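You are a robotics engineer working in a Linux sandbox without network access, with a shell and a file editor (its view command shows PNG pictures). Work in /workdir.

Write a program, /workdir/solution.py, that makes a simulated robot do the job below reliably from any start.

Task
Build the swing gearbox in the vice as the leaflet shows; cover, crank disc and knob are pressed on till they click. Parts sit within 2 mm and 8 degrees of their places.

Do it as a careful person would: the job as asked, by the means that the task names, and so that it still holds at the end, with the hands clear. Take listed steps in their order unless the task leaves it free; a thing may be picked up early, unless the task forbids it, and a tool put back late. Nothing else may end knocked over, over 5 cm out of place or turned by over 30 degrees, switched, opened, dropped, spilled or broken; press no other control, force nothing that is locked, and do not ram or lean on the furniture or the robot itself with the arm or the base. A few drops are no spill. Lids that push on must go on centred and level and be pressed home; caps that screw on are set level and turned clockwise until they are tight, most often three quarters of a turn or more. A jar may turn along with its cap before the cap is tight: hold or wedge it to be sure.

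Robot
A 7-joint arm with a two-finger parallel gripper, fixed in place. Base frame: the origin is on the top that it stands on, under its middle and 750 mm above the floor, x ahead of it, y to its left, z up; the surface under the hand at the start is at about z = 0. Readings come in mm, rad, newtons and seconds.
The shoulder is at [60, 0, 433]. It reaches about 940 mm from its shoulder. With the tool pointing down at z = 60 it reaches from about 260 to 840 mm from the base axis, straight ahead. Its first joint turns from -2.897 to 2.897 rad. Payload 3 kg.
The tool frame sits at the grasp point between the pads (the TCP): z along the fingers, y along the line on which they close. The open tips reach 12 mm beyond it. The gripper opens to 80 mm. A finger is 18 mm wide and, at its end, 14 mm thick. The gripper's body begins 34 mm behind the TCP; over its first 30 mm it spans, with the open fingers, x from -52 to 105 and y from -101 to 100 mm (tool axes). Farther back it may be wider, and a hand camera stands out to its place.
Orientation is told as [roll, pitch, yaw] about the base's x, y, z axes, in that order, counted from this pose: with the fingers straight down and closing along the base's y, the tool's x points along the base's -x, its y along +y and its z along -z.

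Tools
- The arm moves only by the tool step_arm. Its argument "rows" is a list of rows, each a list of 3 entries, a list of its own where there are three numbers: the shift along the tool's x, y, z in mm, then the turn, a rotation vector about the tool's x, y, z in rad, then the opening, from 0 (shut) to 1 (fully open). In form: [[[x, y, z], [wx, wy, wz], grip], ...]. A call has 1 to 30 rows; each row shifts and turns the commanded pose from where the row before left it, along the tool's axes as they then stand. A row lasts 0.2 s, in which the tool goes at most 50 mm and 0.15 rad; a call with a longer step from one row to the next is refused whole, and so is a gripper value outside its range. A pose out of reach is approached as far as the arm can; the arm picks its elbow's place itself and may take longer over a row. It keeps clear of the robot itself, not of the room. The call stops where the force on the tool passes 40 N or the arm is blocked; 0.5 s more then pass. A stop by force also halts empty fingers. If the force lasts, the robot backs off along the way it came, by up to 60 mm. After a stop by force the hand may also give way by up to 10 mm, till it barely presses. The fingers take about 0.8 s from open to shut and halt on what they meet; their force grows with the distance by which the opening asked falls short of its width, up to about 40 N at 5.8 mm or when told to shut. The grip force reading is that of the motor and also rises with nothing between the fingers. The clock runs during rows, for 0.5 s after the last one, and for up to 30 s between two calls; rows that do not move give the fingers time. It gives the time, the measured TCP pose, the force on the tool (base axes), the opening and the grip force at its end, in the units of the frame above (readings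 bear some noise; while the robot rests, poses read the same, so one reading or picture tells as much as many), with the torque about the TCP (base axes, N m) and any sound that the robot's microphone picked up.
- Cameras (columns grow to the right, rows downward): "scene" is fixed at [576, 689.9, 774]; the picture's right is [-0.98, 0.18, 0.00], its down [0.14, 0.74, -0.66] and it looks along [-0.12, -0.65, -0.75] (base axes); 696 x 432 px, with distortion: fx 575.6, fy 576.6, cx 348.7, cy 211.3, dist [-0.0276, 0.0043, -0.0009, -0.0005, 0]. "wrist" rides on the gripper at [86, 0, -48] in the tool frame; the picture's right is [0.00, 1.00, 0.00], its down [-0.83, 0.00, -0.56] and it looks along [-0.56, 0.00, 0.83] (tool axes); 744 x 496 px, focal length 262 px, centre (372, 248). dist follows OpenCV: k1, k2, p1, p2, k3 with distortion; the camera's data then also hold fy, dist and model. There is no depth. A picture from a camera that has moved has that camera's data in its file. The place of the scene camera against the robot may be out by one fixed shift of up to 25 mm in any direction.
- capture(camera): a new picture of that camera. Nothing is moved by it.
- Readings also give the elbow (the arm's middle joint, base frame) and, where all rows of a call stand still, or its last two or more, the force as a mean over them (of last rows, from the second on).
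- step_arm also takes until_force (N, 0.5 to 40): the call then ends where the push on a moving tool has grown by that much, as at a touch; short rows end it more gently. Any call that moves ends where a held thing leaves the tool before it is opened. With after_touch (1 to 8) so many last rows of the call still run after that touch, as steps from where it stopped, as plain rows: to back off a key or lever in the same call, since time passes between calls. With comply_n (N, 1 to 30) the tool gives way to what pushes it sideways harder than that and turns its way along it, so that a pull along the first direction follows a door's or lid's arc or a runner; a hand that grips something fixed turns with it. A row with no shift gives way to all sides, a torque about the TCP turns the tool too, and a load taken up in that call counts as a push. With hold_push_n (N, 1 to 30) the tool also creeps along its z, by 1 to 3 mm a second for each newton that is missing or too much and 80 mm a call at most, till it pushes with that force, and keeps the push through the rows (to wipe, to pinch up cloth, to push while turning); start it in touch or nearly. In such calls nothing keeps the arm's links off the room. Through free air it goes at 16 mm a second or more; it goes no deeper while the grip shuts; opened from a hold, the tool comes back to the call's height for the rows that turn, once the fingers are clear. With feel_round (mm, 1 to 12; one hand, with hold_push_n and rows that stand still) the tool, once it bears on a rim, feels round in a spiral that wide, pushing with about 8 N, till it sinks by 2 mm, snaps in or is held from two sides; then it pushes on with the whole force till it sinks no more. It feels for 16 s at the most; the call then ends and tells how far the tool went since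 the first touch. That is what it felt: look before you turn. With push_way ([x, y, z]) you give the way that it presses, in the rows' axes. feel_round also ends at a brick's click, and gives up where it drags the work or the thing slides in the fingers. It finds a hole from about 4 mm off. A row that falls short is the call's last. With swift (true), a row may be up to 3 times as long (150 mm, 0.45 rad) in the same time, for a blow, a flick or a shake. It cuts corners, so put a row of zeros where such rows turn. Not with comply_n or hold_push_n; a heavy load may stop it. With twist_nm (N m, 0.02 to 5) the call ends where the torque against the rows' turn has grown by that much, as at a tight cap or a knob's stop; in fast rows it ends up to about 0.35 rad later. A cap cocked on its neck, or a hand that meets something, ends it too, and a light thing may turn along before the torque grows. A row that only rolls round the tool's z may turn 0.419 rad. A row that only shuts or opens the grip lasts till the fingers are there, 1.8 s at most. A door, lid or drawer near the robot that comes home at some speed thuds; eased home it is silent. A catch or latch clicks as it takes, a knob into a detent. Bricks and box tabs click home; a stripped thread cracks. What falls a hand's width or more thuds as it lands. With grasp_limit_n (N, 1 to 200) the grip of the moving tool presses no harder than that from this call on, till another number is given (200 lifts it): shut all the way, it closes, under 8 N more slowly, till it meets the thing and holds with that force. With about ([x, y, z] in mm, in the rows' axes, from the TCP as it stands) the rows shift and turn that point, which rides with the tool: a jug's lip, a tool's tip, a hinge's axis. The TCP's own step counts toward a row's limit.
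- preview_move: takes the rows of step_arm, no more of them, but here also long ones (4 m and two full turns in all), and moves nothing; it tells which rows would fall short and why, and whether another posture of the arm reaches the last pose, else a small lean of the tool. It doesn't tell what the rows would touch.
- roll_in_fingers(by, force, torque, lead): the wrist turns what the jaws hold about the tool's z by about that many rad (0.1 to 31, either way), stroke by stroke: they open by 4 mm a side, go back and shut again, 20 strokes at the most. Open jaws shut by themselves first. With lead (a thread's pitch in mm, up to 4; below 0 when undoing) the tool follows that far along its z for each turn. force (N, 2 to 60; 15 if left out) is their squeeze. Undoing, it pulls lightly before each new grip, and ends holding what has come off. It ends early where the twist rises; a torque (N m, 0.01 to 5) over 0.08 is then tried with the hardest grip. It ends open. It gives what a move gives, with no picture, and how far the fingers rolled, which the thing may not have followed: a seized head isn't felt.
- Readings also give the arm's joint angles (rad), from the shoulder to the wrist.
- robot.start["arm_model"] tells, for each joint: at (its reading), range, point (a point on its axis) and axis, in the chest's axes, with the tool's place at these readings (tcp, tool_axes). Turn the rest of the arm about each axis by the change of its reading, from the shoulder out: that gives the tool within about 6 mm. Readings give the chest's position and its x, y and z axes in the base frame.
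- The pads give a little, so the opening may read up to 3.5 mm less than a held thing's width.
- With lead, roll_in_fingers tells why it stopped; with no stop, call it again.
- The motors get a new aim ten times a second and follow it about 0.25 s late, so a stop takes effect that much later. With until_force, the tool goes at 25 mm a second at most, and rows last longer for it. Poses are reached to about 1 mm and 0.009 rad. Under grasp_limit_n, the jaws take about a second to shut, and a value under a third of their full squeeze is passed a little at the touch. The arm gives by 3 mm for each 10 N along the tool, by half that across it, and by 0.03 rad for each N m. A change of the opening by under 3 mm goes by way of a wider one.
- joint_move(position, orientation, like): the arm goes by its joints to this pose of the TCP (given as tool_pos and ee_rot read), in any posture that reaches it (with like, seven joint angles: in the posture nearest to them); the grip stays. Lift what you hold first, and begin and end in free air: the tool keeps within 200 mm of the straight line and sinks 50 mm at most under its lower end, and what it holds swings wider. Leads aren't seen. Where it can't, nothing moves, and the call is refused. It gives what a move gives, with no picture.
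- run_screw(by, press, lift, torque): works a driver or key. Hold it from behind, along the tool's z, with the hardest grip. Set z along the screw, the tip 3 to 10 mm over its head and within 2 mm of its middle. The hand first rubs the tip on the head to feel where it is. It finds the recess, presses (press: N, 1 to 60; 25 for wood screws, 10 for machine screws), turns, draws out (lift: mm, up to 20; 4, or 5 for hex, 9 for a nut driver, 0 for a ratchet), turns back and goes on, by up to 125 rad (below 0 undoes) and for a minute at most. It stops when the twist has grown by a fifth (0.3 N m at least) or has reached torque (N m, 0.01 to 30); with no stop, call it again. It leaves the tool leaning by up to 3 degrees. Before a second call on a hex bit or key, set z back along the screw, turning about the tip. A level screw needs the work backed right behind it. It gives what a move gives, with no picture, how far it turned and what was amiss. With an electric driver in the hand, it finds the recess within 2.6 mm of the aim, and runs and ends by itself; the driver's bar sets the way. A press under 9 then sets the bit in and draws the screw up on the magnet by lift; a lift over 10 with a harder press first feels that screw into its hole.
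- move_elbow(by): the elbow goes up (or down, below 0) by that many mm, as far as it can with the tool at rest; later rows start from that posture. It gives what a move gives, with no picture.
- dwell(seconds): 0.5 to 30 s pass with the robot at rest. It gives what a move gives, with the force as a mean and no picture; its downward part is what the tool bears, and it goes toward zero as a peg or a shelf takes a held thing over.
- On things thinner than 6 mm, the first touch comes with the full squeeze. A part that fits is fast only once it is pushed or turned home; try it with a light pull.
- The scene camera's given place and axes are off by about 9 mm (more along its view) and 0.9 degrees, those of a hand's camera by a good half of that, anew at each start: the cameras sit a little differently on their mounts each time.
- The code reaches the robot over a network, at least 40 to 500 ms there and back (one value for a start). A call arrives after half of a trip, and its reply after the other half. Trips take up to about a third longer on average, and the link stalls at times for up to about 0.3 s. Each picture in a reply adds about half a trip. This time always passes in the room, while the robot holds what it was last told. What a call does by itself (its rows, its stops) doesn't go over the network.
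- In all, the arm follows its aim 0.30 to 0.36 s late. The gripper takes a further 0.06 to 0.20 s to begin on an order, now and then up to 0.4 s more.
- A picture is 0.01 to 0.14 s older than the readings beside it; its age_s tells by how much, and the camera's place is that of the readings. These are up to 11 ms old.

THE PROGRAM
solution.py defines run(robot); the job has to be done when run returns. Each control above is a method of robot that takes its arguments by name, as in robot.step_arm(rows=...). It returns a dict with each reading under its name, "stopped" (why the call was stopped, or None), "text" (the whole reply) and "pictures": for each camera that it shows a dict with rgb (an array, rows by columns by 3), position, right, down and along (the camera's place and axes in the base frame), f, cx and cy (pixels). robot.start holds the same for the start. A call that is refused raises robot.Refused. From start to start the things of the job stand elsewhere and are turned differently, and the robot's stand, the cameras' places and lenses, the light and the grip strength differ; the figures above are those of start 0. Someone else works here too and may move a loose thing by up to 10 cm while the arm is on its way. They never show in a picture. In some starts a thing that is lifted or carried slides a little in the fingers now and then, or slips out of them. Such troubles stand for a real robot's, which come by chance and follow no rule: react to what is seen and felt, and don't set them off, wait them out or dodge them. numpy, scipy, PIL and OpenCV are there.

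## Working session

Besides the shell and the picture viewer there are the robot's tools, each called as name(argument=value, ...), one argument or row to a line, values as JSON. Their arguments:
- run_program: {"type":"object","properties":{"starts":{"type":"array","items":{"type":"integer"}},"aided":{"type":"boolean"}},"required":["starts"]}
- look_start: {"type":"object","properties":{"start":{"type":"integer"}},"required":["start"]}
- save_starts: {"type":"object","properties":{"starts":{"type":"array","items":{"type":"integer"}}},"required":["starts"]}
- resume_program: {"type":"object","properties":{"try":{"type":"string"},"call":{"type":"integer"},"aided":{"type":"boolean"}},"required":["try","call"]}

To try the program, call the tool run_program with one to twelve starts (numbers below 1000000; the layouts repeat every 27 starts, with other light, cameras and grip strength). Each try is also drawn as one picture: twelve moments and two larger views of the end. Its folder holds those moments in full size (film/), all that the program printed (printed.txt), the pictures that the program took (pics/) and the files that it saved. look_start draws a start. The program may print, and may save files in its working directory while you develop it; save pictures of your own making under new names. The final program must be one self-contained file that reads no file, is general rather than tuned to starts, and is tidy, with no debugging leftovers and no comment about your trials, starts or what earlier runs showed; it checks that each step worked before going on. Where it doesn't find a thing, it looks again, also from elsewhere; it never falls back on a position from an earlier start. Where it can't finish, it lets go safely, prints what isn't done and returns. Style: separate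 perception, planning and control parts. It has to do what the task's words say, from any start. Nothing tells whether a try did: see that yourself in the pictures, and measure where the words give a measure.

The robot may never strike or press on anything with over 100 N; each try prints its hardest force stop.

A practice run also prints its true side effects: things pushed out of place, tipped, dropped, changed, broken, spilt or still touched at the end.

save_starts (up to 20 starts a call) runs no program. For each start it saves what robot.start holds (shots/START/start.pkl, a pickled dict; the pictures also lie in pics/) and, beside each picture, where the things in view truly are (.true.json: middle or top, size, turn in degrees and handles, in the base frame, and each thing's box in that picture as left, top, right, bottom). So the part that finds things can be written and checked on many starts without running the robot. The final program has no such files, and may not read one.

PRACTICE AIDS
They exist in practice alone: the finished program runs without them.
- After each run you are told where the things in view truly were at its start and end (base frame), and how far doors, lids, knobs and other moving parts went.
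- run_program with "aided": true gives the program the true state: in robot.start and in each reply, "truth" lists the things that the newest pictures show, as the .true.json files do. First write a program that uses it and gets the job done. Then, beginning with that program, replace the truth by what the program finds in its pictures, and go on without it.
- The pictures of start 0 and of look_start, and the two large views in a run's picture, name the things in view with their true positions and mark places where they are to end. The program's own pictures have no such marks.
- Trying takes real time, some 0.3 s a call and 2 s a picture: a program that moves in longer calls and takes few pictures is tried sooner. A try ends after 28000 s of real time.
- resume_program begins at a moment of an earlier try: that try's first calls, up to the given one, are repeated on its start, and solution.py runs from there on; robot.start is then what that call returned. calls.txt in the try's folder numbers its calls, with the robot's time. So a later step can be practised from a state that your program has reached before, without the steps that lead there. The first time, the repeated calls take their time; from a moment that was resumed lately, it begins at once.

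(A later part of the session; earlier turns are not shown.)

```bash
cd /workdir; cat src/00_geometry.py src/10_models.py
```

```text
"""Builds the swing gearbox in the vice, part by part, as the leaflet shows.

The file has six sections: geometry, models, perception, planning, control and the job.
Lengths are in mm and angles in degrees, except joint angles (rad).
A pose is a 4 x 4 matrix, in the robot's base frame unless said otherwise.
"""
import itertools
from dataclasses import dataclass, replace
from functools import cached_property, reduce

import cv2
import numpy as np
from numpy.linalg import inv, norm
from scipy.ndimage import gaussian_filter
from scipy.optimize import least_squares
from scipy.spatial.transform import Rotation


class Setback(Exception):
    """A step did not work; the message says what was seen or felt."""


class Refusal(Setback):
    """The robot refused an order, and nothing moved."""


# ======================================================================================
# Geometry
# ======================================================================================

def shift(x=0.0, y=0.0, z=0.0):
    pose = np.eye(4)
    pose[:3, 3] = x, y, z
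    return pose


def turn(x=0.0, y=0.0, z=0.0):
    """The pose that turns by this rotation vector."""
    pose = np.eye(4)
    pose[:3, :3] = cv2.Rodrigues(np.radians([x, y, z], dtype=float))[0]
    return pose


def carry(pose, points):
    return np.asarray(points) @ pose[:3, :3].T + pose[:3, 3]


def nudged(pose, frame, motion):
    """The pose after three shifts and three turns along and about the axes of a frame."""
    return frame @ shift(*motion[:3]) @ turn(*motion[3:]) @ inv(frame) @ pose


def rotation_between(first, second):
    """The rotation vector (rad) from one pose to another, in the axes of the first."""
    return Rotation.from_matrix(first[:3, :3].T @ second[:3, :3]).as_rotvec()


def tilt_of(pose):
    return np.degrees(np.arccos(np.clip(pose[2, 2], -1, 1)))


def yaw_of(pose):
    return np.degrees(np.arctan2(-pose[0, 1], pose[1, 1]))


def wrapped(angle):
    return (angle + 180) % 360 - 180


@dataclass(frozen=True)
class Prism:
    """An upright prism with rounded corners; boxes and cylinders are special cases."""
    centre: tuple
    half: tuple
    corner: float
    colour: str
    foot_scale: float = 1.0

    @cached_property
    def rims(self):
        """Points round the bottom rim, those round the top rim, and the outward normals."""
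        straight = np.array(self.half[:2]) - self.corner
        spacing = max(1.5, max(self.half[:2]) / 20)
        points, normals = [], []
        for quarter, signs in enumerate([(1, 1), (-1, 1), (-1, -1), (1, -1)]):
            start, end = straight * signs, straight * (-signs[1], signs[0])
            steps = max(5, round(self.corner)) if self.corner else 0
            for angle in np.pi / 2 * (quarter + np.arange(steps) / max(steps, 1)):
                normals.append(np.array([np.cos(angle), np.sin(angle)]))
                points.append(start + self.corner * normals[-1])
            angle = np.pi / 2 * (quarter + 1)
            for point in np.linspace(start, end, int(np.ceil(norm(end - start) / spacing)), False):
                normals.append(np.array([np.cos(angle), np.sin(angle)]))
                points.append(point + self.corner * normals[-1])
        points, normals = (np.pad(rows, ((0, 0), (0, 1))) for rows in (points, normals))
        rise = np.array([0, 0, self.half[2]])
        return self.centre + points * self.foot_scale - rise, self.centre + points + rise, normals

    def depth(self, eye, rays, shrink=0.0):
        """How far rays run till they meet the prism, or inf. The first axis holds x, y and z."""
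        half = np.float32(self.half * np.array([self.foot_scale, self.foot_scale, 1]) - shrink)
        x, y, z = (eye[i] - np.float32(self.centre[i]) for i in range(3))
        spans = [(-z / rays[2], half[2] / abs(rays[2]))]
        if self.corner == self.half[0]:
            flat = rays[0] ** 2 + rays[1] ** 2
            inside = half[0] ** 2 * flat - (x * rays[1] - y * rays[0]) ** 2
            spans.append((-(x * rays[0] + y * rays[1]) / flat,
                          np.copysign(np.sqrt(abs(inside)), inside) / flat))
        else:
            spans += [(-x / rays[0], half[0] / abs(rays[0])), (-y / rays[1], half[1] / abs(rays[1]))]
        enters = reduce(np.maximum, (middle - reach for middle, reach in spans))
        leaves = reduce(np.minimum, (middle + reach for middle, reach in spans))
        return np.where((enters <= leaves) & (leaves > 0), enters, np.inf)


def box(xs, ys, zs, colour, corner=0.0):
    spans = np.array([xs, ys, zs], float)
    return Prism(tuple(spans.mean(1)), tuple(np.ptp(spans, axis=1) / 2), corner, colour)


def cylinder(radius, zs, colour, at=(0, 0), foot_scale=1.0):
    half = (radius, radius, (zs[1] - zs[0]) / 2)
    return Prism((*at, (zs[0] + zs[1]) / 2), half, radius, colour, foot_scale)


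def spot(radius, z, colour, at=(0, 0)):
    return cylinder(radius, (z, z), colour, at)


class Shape:
    """Solid prisms, and flat marks on them. Marks at z = 0 face down, the others up.

    `outlined` limits the solids whose edges are looked for in pictures to so many first ones.
    """

    def __init__(self, solids, marks=(), outlined=None):
        self.solids, self.marks, self.outlined = list(solids), list(marks), solids[:outlined]
        self.centres = np.array([solid.centre for solid in solids])
        self.halves = np.array([solid.half for solid in solids])
        self.corners = np.array([solid.corner for solid in solids])
        self.low = (self.centres - self.halves).min(0)
        self.high = (self.centres + self.halves).max(0)
        self.bounds = box(*zip(self.low, self.high), None)
        self.middle = np.average(self.centres, axis=0, weights=self.halves.prod(1))
        self.points = np.vstack([rim for solid in solids for rim in solid.rims[:2]])
        self.radius = norm(self.points - self.middle, axis=1).max()

    def distance(self, points, limit):
        """The signed distance of each point from the solids, up to a limit."""
        result = np.full(points.shape[:-1], float(limit))
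        near = ((points > self.low - limit) & (points < self.high + limit)).all(-1)
        excess = np.abs(points[near][:, None] - self.centres) - self.halves
        flat = self._beyond(excess[..., 0] + self.corners, excess[..., 1] + self.corners)
        result[near] = self._beyond(flat - self.corners, excess[..., 2]).min(1, initial=limit)
        return result

    def render(self, eye, rays):
        """How far each ray runs to the shape, and the number of the colour that it meets."""
        depth, colour = np.float32(np.inf), np.int8(0)
        for piece in self.solids + [mark for mark in self.marks if mark.colour]:
            own = piece.depth(eye, rays, 0.0 if piece.half[2] else -0.01)
            colour = np.where(own < depth, np.int8(PALETTE.index(piece.colour)), colour)
            depth = np.minimum(own, depth)
        return depth, colour

    @staticmethod
    def _beyond(a, b):
        return np.hypot(np.maximum(a, 0), np.maximum(b, 0)) + np.minimum(np.maximum(a, b), 0)


@dataclass(frozen=True, eq=False)
class Body:
    """A shape at a pose."""
    shape: Shape
    pose: np.ndarray

    @property
    def middle(self):
        return carry(self.pose, self.shape.middle)

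    @property
    def points(self):
        return carry(self.pose, self.shape.points)

    def at(self, pose):
        return Body(self.shape, pose)


def distance_to(bodies, points, limit):
    """The signed distance of each point from the nearest body, up to a limit."""
    return np.min([body.shape.distance(carry(inv(body.pose), points), limit)
                   for body in bodies], axis=0)


def rays_in(poses, eye, rays):
    """An eye and its rays in the frame of a pose, or of each of a stack of poses."""
    inverse = inv(poses).astype(np.float32)
    return (np.moveaxis(inverse[..., :3, :] @ np.float32([*eye, 1])[:, None], -2, 0),
            np.moveaxis(inverse[..., :3, :3] @ np.float32(rays).T, -2, 0) + np.float32(1e-12))


def render(bodies, eye, rays):
    """How far each ray runs to the first body, and the number of the colour that it meets."""
    depth, colour = np.full(len(rays), np.inf, np.float32), np.zeros(len(rays), np.uint8)
    for body in bodies:
        own_eye, own_rays = rays_in(body.pose, eye, rays)
        near = np.flatnonzero(body.shape.bounds.depth(own_eye, own_rays) < depth)
        own_depth, own_colour = body.shape.render(own_eye, own_rays[:, near])
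        colour[near] = np.where(own_depth < depth[near], own_colour, colour[near])
        depth[near] = np.minimum(own_depth, depth[near])
    return depth, colour


def in_sight(points, eye, bodies):
    """Tells for each point whether the line from it to the eye passes all bodies."""
    seen = np.ones(len(points), bool)
    for body in bodies:
        lines = rays_in(body.pose, eye, points - eye)
        for solid in body.shape.solids:
            seen &= solid.depth(*lines, shrink=0.2) > 1
    return seen


# ======================================================================================
# Models: the sizes of the workplace, the parts and the hand
# ======================================================================================

# How the parts' materials look in the shade and in full light: redness, blueness and
# brightness (see View.tones), and the spread of the first two.
MATERIALS = {
    'black': ((0.05, -0.15, 2.8, 0.11), (-0.02, 0.04, 4.6, 0.02)),
    'white': ((0.0, -0.15, 3.8, 0.08), (-0.01, 0.0, 5.45, 0.02)),
    'cream': ((0.08, -0.22, 4.0, 0.05), (0.01, -0.06, 5.4, 0.02)),
    'steel': ((0.03, -0.15, 4.0, 0.08), (0.0, -0.02, 5.3, 0.03)),
    'grey': ((-0.02, -0.07, 3.9, 0.04), (-0.03, 0.03, 5.1, 0.02)),
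    'brass': ((0.32, -0.85, 3.9, 0.12), (0.2, -0.52, 5.3, 0.1)),
    'red': ((0.85, -0.35, 3.0, 0.13), (0.65, -0.2, 4.7, 0.11)),
    'yellow': ((0.3, -0.85, 4.2, 0.15), (0.1, -0.45, 5.2, 0.15)),
    'hole': ((0.0, -0.05, 2.2, 0.1), (0.0, 0.0, 3.0, 0.06)),
    'hollow': ((0.0, -0.08, 3.4, 0.06), (-0.02, -0.03, 4.6, 0.03)),
}
FLOOR_TONES = (-0.22, -0.11, 4.5)
VICE_BLUENESS = 0.1
PALETTE = (None, *MATERIALS, 'bore', 'wood', 'green', 'blue', 'paper')


def walls(outer, inner, zs, colour):
    """Four boxes that fill the space between two rectangles of these half sizes."""
    return [side for s in (1, -1) for side in (
        box((s * inner[0], s * outer[0]), (-inner[1], inner[1]), zs, colour),
        box((-inner[0], inner[0]), (s * inner[1], s * outer[1]), zs, colour))]


def peg(at, radius, height, pin_radius, pin_top):
    return [cylinder(radius, (8, height), 'wood', at),
            cylinder(pin_radius, (height, pin_top), 'wood', at)]


# The tray's frame lies on the table under its middle: x towards the vice's handle, y towards
# the leaflet. The vice has a frame of its own, which nearly matches the tray's.
TRAY_FLOOR = 8.0
TRAY_INSIDE = (214, 94)
TRAY = Shape(
    [box((-220, 220), (-100, 100), (0, TRAY_FLOOR - 0.1), 'wood'),
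     box((-214, 214), (-94, 94), (4, TRAY_FLOOR), 'green'),
     *walls((220, 100), TRAY_INSIDE, (4, 13), 'wood'),
     *peg((-115, -55), 5, 18, 2, 21), *peg((-115, 5), 7, 14, 2, 21),
     *peg((-115, 60), 6, 14, 3, 20), *peg((-175, 20), 7, 16, 2.5, 22),
     *peg((-175, -48), 10, 14, 2.5, 22), *peg((120, -50), 7, 14, 3.5, 19),
     *peg((175, -50), 6, 14, 2.5, 20),
     box((119, 129), (22, 58), (8, 16), 'wood'), box((161, 171), (22, 58), (8, 16), 'wood')],
    [box((-214, 214), (-94, 94), (12.7, 12.7), None)], outlined=0)
VICE = Shape(
    [box((-59.5, 59.5), (-35.7, 35.7), (10, 27.2), 'blue'),
     box((36, 52), (-30, 30), (28, 42), 'blue'), box((-52, -36), (-30, 30), (28, 42), 'blue'),
     box((52, 66), (-4, 4), (31, 39), 'steel'), box((66, 76), (-9, 9), (26, 44), 'steel'),
     box((-31, 7), (25, 40), (37, 55), 'grey'), box((-36, 36), (-25, 25), (28, 32), 'grey', 7),
     *walls((36, 25), (33, 22), (32, 62), 'grey'),
     cylinder(2.5, (32, 44), 'grey', (11, 0)), cylinder(2, (32, 39.5), 'grey', (-13, 0))],
    [box((-36.1, 36.1), (-25.1, 25.1), (61.7, 61.7), None, 8),
     box((-33, 33), (-22, 22), (61.7, 61.7), None, 5)], outlined=1)
ROOM = Shape([box((-900, 900), (-400, 440), (-100, 0), 'wood'),      # table
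              box((-900, 900), (440, 600), (0, 1200), None),         # wall
              box((-900, 900), (70, 440), (612, 1200), None)])       # shelves
STAND = Shape([box((-220, 175), (-150, 250), (0, 140), 'black')])
LEAFLET = Shape([box((-210, 210), (0, 300), (-30, 0), 'paper')])
LEAFLET_SLOPE = 62
HEAP_HEIGHT = 60


@dataclass(frozen=True, eq=False)
class Part:
    """A part. Its frame is at the middle of its foot, with z along its bore."""
    name: str
    shape: Shape
    rack: tuple            # its place on the tray's pegs
    seat: tuple            # its place in the finished gearbox, in the vice's frame
    entries: tuple         # heights in the vice's frame at which it meets its pins or shafts
    width: float           # its width between the fingers that fit it
    tips: float            # height of the fingertips over its foot for fitting it
    let_go: float = None   # height at which it is left to slide home, if the hand can't follow
    clicks: bool = False
    keyed: bool = False    # its turn about z matters
    flat_sided: bool = False
    reversible: bool = False
    lean: float = 0.0      # lean of the hand that keeps a finger off the housing's wall
    squeeze: float = 40.0

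    @property
    def hover(self):
        """The height in the vice's frame at which it is brought over its seat."""
        return max(self.entries[0] + 12, 74)

    @property
    def lowest(self):
        """The height in the vice's frame down to which the hand takes it."""
        return self.let_go or self.seat[2]

    @property
    def colour(self):
        return max(self.shape.solids, key=lambda solid: np.prod(solid.half)).colour


WASHER = Part(
    'thrust washer',
    Shape([cylinder(7.7, (0, 3), 'brass')], [spot(3.6, 0, 'bore'), spot(3.6, 3, 'bore')]),
    rack=(-115, -55, 18), seat=(11, 0, 32), entries=(44.5,), width=16, tips=0.8,
    let_go=41.5, reversible=True, lean=4)
GEAR = Part(
    'crank gear',
    Shape([cylinder(18.2, (0, 6), 'cream'), cylinder(6.4, (6, 26.5), 'cream'),
           cylinder(4, (26.5, 39.6), 'steel')], [spot(2.9, 0, 'bore')]),
    rack=(-175, -48, 14), seat=(11, 0, 35), entries=(44.5,), width=8, tips=28.5)
SHAFT = Part(
    'clutch shaft',
    Shape([cylinder(5.8, (0, 10), 'black'), cylinder(3, (10, 54.6), 'steel')]),
    rack=(-115, 5, 14), seat=(-13, 0, 32), entries=(39.5,), width=6, tips=40)
WHEEL = Part(
    'worm wheel',
    Shape([cylinder(15.3, (0, 8), 'red')], [spot(3.2, 0, 'bore'), spot(3.2, 8, 'bore')]),
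    rack=(-175, 20, 16), seat=(-13, 0, 42), entries=(88,), width=30, tips=1,
    let_go=63.5, reversible=True)
SPRING = Part(
    'clutch spring',
    Shape([cylinder(5.3, (0, 10.7), 'steel')], [spot(3.9, 0, 'hollow'), spot(3.9, 10.7, 'hollow')]),
    rack=(-115, 60, 14), seat=(-13, 0, 50), entries=(88,), width=11.5, tips=3,
    let_go=61.5, reversible=True, squeeze=20)
COVER = Part(
    'gearbox cover',
    Shape([box((-36, 36), (-25, 25), (0, 5), 'grey', 8),
           box((-20, 20), (22, 25), (5, 9), 'grey'), box((-20, 20), (-25, -22), (5, 9), 'grey')],
          [spot(3.7, 5, 'bore', (-13, 0)), spot(4.9, 5, 'bore', (11, 0)),
           spot(3, 5, 'yellow', (-27, 0))]),
    rack=(145, 40, 16), seat=(0, 0, 62), entries=(88, 76), width=50, tips=1,
    clicks=True, keyed=True, flat_sided=True)
DISC = Part(
    'crank disc',
    Shape([cylinder(10.8, (0, 10.5), 'black'), cylinder(1.75, (10.5, 15.8), 'steel', (7.6, 0))],
          [spot(4.3, 0, 'hole')]),
    rack=(120, -50, 14), seat=(11, 0, 68), entries=(76,), width=22, tips=4.8,
    clicks=True, keyed=True)
KNOB = Part(
    'pull knob',
    Shape([cylinder(6.4, (0, 9), 'white'), cylinder(8.5, (9, 12), 'white', foot_scale=0.77),
           cylinder(8.5, (12, 19.8), 'white')], [spot(4, 0, 'hollow')]),
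    rack=(175, -50, 14), seat=(-13, 0, 79), entries=(88,), width=17, tips=8,
    clicks=True)
PARTS = (WASHER, GEAR, SHAFT, WHEEL, SPRING, COVER, DISC, KNOB)     # in the leaflet's order

# The hand, in the tool's frame, as stacks of cross-sections: (z, x from, x to, y from, y to).
# A finger's y counts from its pad.
FULL_OPENING = 80.0
TIP = 12.3
FINGER = ((TIP, -5.5, 5.5, 0, 14.2), (11.1, -7.9, 7.9, 0, 14.2), (8.5, -9, 9, 0, 14.3),
          (-5.4, -9, 9, 0, 14.8), (-5.5, -9, 9, 7, 14.8), (-22, -10, 10, 14, 25),
          (-36, -10.5, 10.5, 0, 27))
HAND = (((-34, -19, 19, -101, 101), (-120, -28, 28, -104, 104), (-155, -34, 34, -108, 108)),
        ((-59, -53, -28, -50, 50), (-100, -53, -28, -50, 50)),
        ((-62, 98, 104, -16, 16), (-77, 75, 111, -16, 16), (-86, 70, 116, -16, 16),
         (-102, 30, 95, -16, 16)))
FINGERS_DOWN = turn(y=180)


def hand_sections(opening):
    """The corners of the cross-sections of both fingers, then those of the rest of the hand."""
    def corners(stack):
        return np.array([[(x0, y0, z), (x1, y0, z), (x1, y1, z), (x0, y1, z)]
                         for z, x0, x1, y0, y1 in stack], float)
    finger = corners(FINGER) + (0, opening / 2, 0)
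    return [finger, finger * (1, -1, 1)] + [corners(stack) for stack in HAND]


def tool_turn(yaw, pitch=0.0):
    """A tool's turn. Yaw is where its camera faces; pitch swings the fingers that way."""
    return turn(z=yaw) @ turn(y=-pitch) @ FINGERS_DOWN
```

```bash
cd /workdir; cat src/50_job.py src/40_arm.py
```

```text
# ======================================================================================
# The job
# ======================================================================================

TRIES = 8           # setbacks with one part before the job is given up
SEARCH = [(0, 0)] + [(radius * np.cos(angle), radius * np.sin(angle))
                     for radius, count in ((2, 6), (4, 10))
                     for angle in np.linspace(0, 2 * np.pi, count, endpoint=False)]


class Job:
    """Fits the parts in turn. A step that fails raises Setback, and its part is tried anew."""

    def __init__(self, robot):
        self.arm = Arm(robot)
        self.kinematics = Kinematics(robot.start)
        self.router = self.place = None
        self.part = self.held = None        # what is in the hand, and its pose in the tool's frame
        self.held_width = 0.0

    # ---- Getting about and looking ----

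    def go(self, poses, scene=None):
        """Goes by a free way to the first of some poses, in a posture that suits them all."""
        load = carry(self.held, self.part.shape.points) if self.part else np.zeros((0, 3))
        scene = scene or self.place.scene()
        for stop in self.router.route(self.arm.joints, poses, self.arm.opening, load, scene):
            self.swing_to(*stop)

    def swing_to(self, pose, joints):
        """Goes by the joints; in two halves if the way is long or the robot refuses it whole."""
        length = abs(joints - self.arm.joints).max()
        if length < 2.2:
            try:
                return self.arm.jump(pose, joints)
            except Refusal:
                if length < 0.3:
                    return self.arm.slide(pose)
        halfway = (joints + self.arm.joints) / 2
        self.swing_to(self.kinematics.forward(halfway)[0], halfway)
        self.swing_to(pose, joints)

    def look(self):
        return self.place.corrected(self.arm.view('wrist'))

    def look_at(self, point, count, part):
        """Views of a point of a part from several sides."""
        self.arm.set_opening(FULL_OPENING)
        views = []
        for _ in range(count):
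            eyes = [view.eye for view in views]
            self.go([viewing_pose(self.router, point, self.arm.tool, eyes, self.place.scene(),
                                  self.place.scene(part))])
            views.append(self.look())
        return views

    def survey(self, tray, scene, spread):
        self.arm.set_opening(FULL_OPENING)
        views = []
        for pose in survey_poses(self.router, tray, scene, spread):
            self.go([pose], scene)
            views.append(self.arm.view('wrist'))
        return views

    def get_bearings(self):
        """Finds the tray, surveys the table, calibrates the camera and takes stock of the parts."""
        views = [self.arm.view('scene')]
        for swing in (0, 60, -120):
            if swing:
                self.arm.slide(self.arm.aim @ turn(z=swing))
            views.append(self.arm.view('wrist'))
            if (pose := find_tray(views)) is not None:
                break
        else:
            raise Setback('the tray is not seen')
        way = (pose @ shift(*HUB) - self.arm.tool)[:2, 3]
        self.arm.slide(shift(*way * min(1, 120 / norm(way)), 200 - self.arm.tool[2, 3]) @ self.arm.tool)
        views.append(self.arm.view('wrist'))
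        for spread in (0, -0.3, 0.3):
            if (better := find_tray(views[-5:])) is not None:
                pose = better
            tray = Body(TRAY, pose)
            self.router = Router(self.kinematics, tray)
            views = self.survey(tray, cautious_scene(tray), spread)
            try:
                self.place = Workplace(views)
                break
            except Setback as setback:
                print(f'Looking again: {setback}.')
        else:
            raise Setback('the camera could not be calibrated on the tray')
        self.router = Router(self.kinematics, self.place.tray)
        self.place.take_stock(PARTS, [self.place.corrected(view) for view in views])

    def locate(self, part):
        """Measures a part from close by, after a search if it isn't where it was."""
        place = self.place
        for spread in (0, 0.35, -0.35, None):
            for _ in range(3 if part in place.poses else 0):
                middle = carry(place.poses[part], part.shape.middle)
                views = self.look_at(middle, 3, part)
                pose = find_part(part, views, place.scene(part), shift(*middle[:2]), (130, 130), 2)
                if pose is None:
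                    break
                place.poses[part] = pose
                if norm(carry(pose, part.shape.middle) - middle) < 25:
                    place.doubtful.discard(part)
                    return
            if spread is not None:
                views = self.survey(place.tray, place.scene(), spread)
                place.take_stock([part], [place.corrected(view) for view in views])
        raise Setback('it is nowhere to be seen')

    # ---- Taking a part ----

    def plan_grasp(self, part):
        place = self.place
        if part in place.doubtful:
            self.locate(part)
        how = part, place.poses[part], place.vice, self.router, place.scene(part)
        grasp = fitting_grasp(*how) or turning_grasp(*how)
        if grasp is None:
            raise Setback('the fingers cannot get at it')
        note('grasp', part.name, grasp.for_fitting, tilt_of(place.poses[part]), tilt_of(grasp.tool))
        return grasp

    def approach(self, part, grasp):
        """Brings the open fingers before a part, and checks that it is still there."""
        place = self.place
        self.arm.set_opening(grasp.opening)
        self.go(way_in(grasp.tool))
        scene = place.scene(part)
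        belief, pose = refined(part, place.poses[part], [Contrast(self.look(), scene)], scene, True)
        note('pregrasp', belief, (pose - place.poses[part])[:3, 3])
        place.doubtful.add(part)
        if belief < -2.5 or norm((pose - place.poses[part])[:3, 3]) > 2.5:
            raise Setback('it is no longer where it was')

    def grip(self, part, grasp):
        arm = self.arm
        if arm.slide(grasp.tool @ shift(z=-3), touch=5):
            raise Setback('the fingers met something on the way to it')
        arm.settle(grasp.tool)
        self.held = inv(arm.tool) @ grasp.part_pose
        self.held[1, 3] = 0
        arm.set_opening(0, part.squeeze)
        if not -3.5 < arm.opening - grasp.width < 1.5:
            arm.set_opening(max(grasp.opening, arm.opening + 4))
            raise Setback('the fingers did not close on it as expected')
        self.part, self.held_width = part, arm.opening
        del self.place.poses[part]
        self.look()

    def lift(self):
        self.arm.slide(shift(z=APPROACH) @ self.arm.aim)
        self.check_hold()
        self.look()

    def check_hold(self):
        if self.part and self.arm.opening < 2:
            self.place.poses[self.part] = shift(*self.arm.tool[:2, 3], TRAY_FLOOR)
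            self.part = None
            raise Setback('it slipped out of the fingers')

    def let_go(self, opening):
        self.place.poses[self.part] = self.arm.tool @ self.held
        self.part = None
        self.arm.set_opening(opening)

    def retreat(self):
        if self.arm.slide(self.arm.aim @ shift(z=-APPROACH), touch=8):
            raise Setback('the fingers are caught')

    def set_down(self):
        """Sets the held part on the table, as nearly upright as it can be, and opens round it."""
        tool = free_spot(self.part, self.held, self.place.tray, self.router, self.place.scene())
        self.go([shift(z=12) @ tool, *way_in(tool)])
        self.look()
        self.arm.slide(tool, step=3, touch=3)
        self.let_go(self.arm.opening + 9)

    def fetch(self, part):
        """Ends with a part in the grasp for fitting, after standing it upright if need be."""
        place = self.place
        for _ in range(5):
            grasp = self.plan_grasp(part)
            self.approach(part, grasp)
            self.grip(part, grasp)
            if grasp.for_fitting:
                return
            self.lift()
            self.set_down()
            # On its side it would roll away, so the fingers swing round without leaving it.
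            if tilt_of(place.poses[part]) > 45 and (grasp := turning_grasp(
                    part, place.poses[part], place.vice, self.router, place.scene(part),
                    closing=self.arm.tool[:3, 1])):
                self.arm.set_opening(max(grasp.opening, self.arm.opening))
                self.arm.slide(shift(z=3) @ self.arm.aim)
                self.arm.slide(shift(z=3) @ grasp.tool)
                self.look()
                self.grip(part, grasp)
                self.lift()
                self.set_down()
            self.retreat()
        raise Setback('it does not come to stand upright')

    # ---- Fitting a part ----

    def tool_at(self, height, offset):
        """The tool's pose that has the held part at a height, and that far off its seat's axis."""
        return fitting_pose(self.part, self.place.vice, height, offset) @ inv(self.held)

    def held_at(self):
        """The height of the held part in the vice's frame, and its offset from its seat's axis."""
        foot = (inv(self.place.vice.pose) @ self.arm.tool @ self.held)[:3, 3]
        return foot[2], foot[:2] - self.part.seat[:2]

    def thread(self, entry, centre):
        """Feels the held part onto a pin's top, round about `centre`; gives the offset that fits."""
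        arm, below = self.arm, entry - 3
        for offset in np.add(SEARCH, centre):
            arm.settle(self.tool_at(entry + 2, offset))
            for _ in range(2):
                arm.jump(self.tool_at(below, offset), arm.joints)
                height, offset = self.held_at()
                note('thread', height - below, offset, arm.force)
                if height < below + 1.2:
                    return offset
            arm.jump(self.tool_at(entry + 2, offset), arm.joints)
        raise Setback('it does not slip on')

    def mount(self, part):
        """Carries the held part over its seat, and threads it."""
        place = self.place
        self.lift()
        self.go([self.tool_at(height, (0, 0)) for height in (part.hover, part.lowest)])
        view = self.look()
        place.follow_vice([view], [Body(part.shape, view.tool @ self.held)])
        for entry in part.entries:
            if self.arm.slide(self.tool_at(entry + 5, (0, 0)), touch=6):
                raise Setback('it met something above its place')
            self.look()
            self.thread(entry, (0, 0))

    def push_home(self, part):
        arm = self.arm
        _, offset = self.held_at()
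        if part.lean:
            arm.settle(self.tool_at(part.let_go, offset - (0.4, 0)))
        elif part.let_go:
            arm.slide(self.tool_at(part.let_go, offset / 2), touch=6)
        else:
            arm.sounds.clear()
            arm.slide(self.tool_at(part.seat[2] - 6, offset), step=2, touch=12 if part.clicks else 5)
        height, offset = self.held_at()
        note('seat', arm.sounds, height - part.lowest, offset)
        self.check_hold()
        if part.clicks and not arm.heard('snap'):
            raise Setback('it did not click')
        if abs(height - part.lowest) > 2:
            raise Setback('it did not go down as far as it should')

    def fit(self, part):
        place = self.place
        self.fetch(part)
        self.mount(part)
        self.push_home(part)
        self.let_go(self.arm.opening + (3.7 if part.lean else 7))
        if part.lean:
            self.arm.jump(place.vice.pose @ shift(-2, 0, 3) @ inv(place.vice.pose) @ self.arm.aim, self.arm.joints)
        self.retreat()
        place.poses[part] = place.seat(part)
        views = self.look_at(carry(place.seat(part), (0, 0, part.shape.high[2])), 2, part)
        if part is not COVER:
            place.follow_vice(views)
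        if not place.sees_seated(part, views):
            raise Setback('it is not seen in its place')
        place.fitted.append(part)

    def recover(self):
        """Gets the hand clear and empty after a setback."""
        self.arm.slide(shift(z=max(10, CRUISE - self.arm.tool[2, 3])) @ self.arm.tool)
        self.check_hold()
        if self.part:
            self.set_down()
            self.retreat()

    def build(self):
        self.get_bearings()
        for part in PARTS:
            for attempt in range(TRIES):
                try:
                    if attempt:
                        self.recover()
                    self.fit(part)
                    break
                except Setback as setback:
                    note('SETBACK', setback)
                    print(f'{part.name}: {str(setback)[:50]}')
                    if attempt > 2:
                        return


def run(robot):
    Job(robot).build()
# ======================================================================================
# Control
# ======================================================================================

class Arm:
    """Gives the robot its orders and keeps its latest readings."""

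    def __init__(self, robot):
        self.robot = robot
        self.readings = robot.start
        self.aim = self.tool
        self.grip = min(1.0, self.opening / FULL_OPENING)
        self.sounds = []

    @property
    def tool(self):
        pose = shift(*self.readings['tool_pos'])
        pose[:3, :3] = Rotation.from_euler('xyz', self.readings['ee_rot']).as_matrix()
        return pose @ FINGERS_DOWN

    @property
    def joints(self):
        return np.array(self.readings['joint angles'])

    @property
    def opening(self):
        return self.readings['grip_width']

    @property
    def force(self):
        return np.array(self.readings.get('mean force', self.readings['ft_force']))

    def heard(self, sound):
        return any(sound in line for line in self.sounds)

    def view(self, camera):
        picture = self.robot.capture(camera=camera)['pictures'][camera]
        return View.of(picture, self.tool, self.opening)

    def jump(self, pose, joints):
        """Goes to a pose by the joints, which ends nearer to it than a straight move."""
        angles = Rotation.from_matrix((pose @ FINGERS_DOWN)[:3, :3]).as_euler('xyz')
        if self._order(self.robot.joint_move, pose, position=pose[:3, 3].tolist(),
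                       orientation=angles.tolist(), like=joints.tolist()):
            raise Setback(self.readings['stopped'])

    def settle(self, pose):
        """Goes to a pose close by, once more if it misses it by much."""
        for _ in range(2):
            self.jump(pose, self.joints)
            if norm((pose - self.tool)[:2, 3]) < 0.5 or norm(self.force) > 3:
                break

    def slide(self, pose, step=15.0, touch=None):
        """Goes straight to a pose, or till the force has grown by `touch`: then gives True."""
        start, travel = self.aim, (pose - self.aim)[:3, 3]
        rotation = rotation_between(start, pose)
        count = int(np.clip(np.ceil(max(norm(travel) / step, norm(rotation) / 0.05)), 1, 30))
        rows = [[(travel @ (start @ turn(*np.degrees(rotation) * i / count))[:3, :3] / count).tolist(),
                 (rotation / count).tolist(), self.grip] for i in range(count)]
        guard = {'until_force': touch} if touch else {}
        stopped = self._order(self.robot.step_arm, pose, rows=rows, **guard)
        if stopped and 'as was asked' not in stopped:
            raise Setback(stopped)
        return bool(stopped)

    def set_opening(self, opening, squeeze=200.0):
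        if self.grip and abs(opening - self.opening) < 1:
            return
        self.grip = min(1.0, opening / FULL_OPENING)
        rows = [[[0, 0, 0], [0, 0, 0], self.grip]] * 2
        if self._order(self.robot.step_arm, self.aim, rows=rows, grasp_limit_n=squeeze):
            raise Setback(self.readings['stopped'])

    def _order(self, control, aim, **arguments):
        """Runs one of the robot's controls; gives why it stopped early, or None."""
        try:
            self.readings = control(**arguments)
        except self.robot.Refused as refusal:
            raise Refusal(f'the robot refused a move: {refusal}') from refusal
        self.sounds += [line for line in self.readings['text'].splitlines() if 'heard:' in line]
        self.aim = self.tool if self.readings['stopped'] else aim
        return self.readings['stopped']
```

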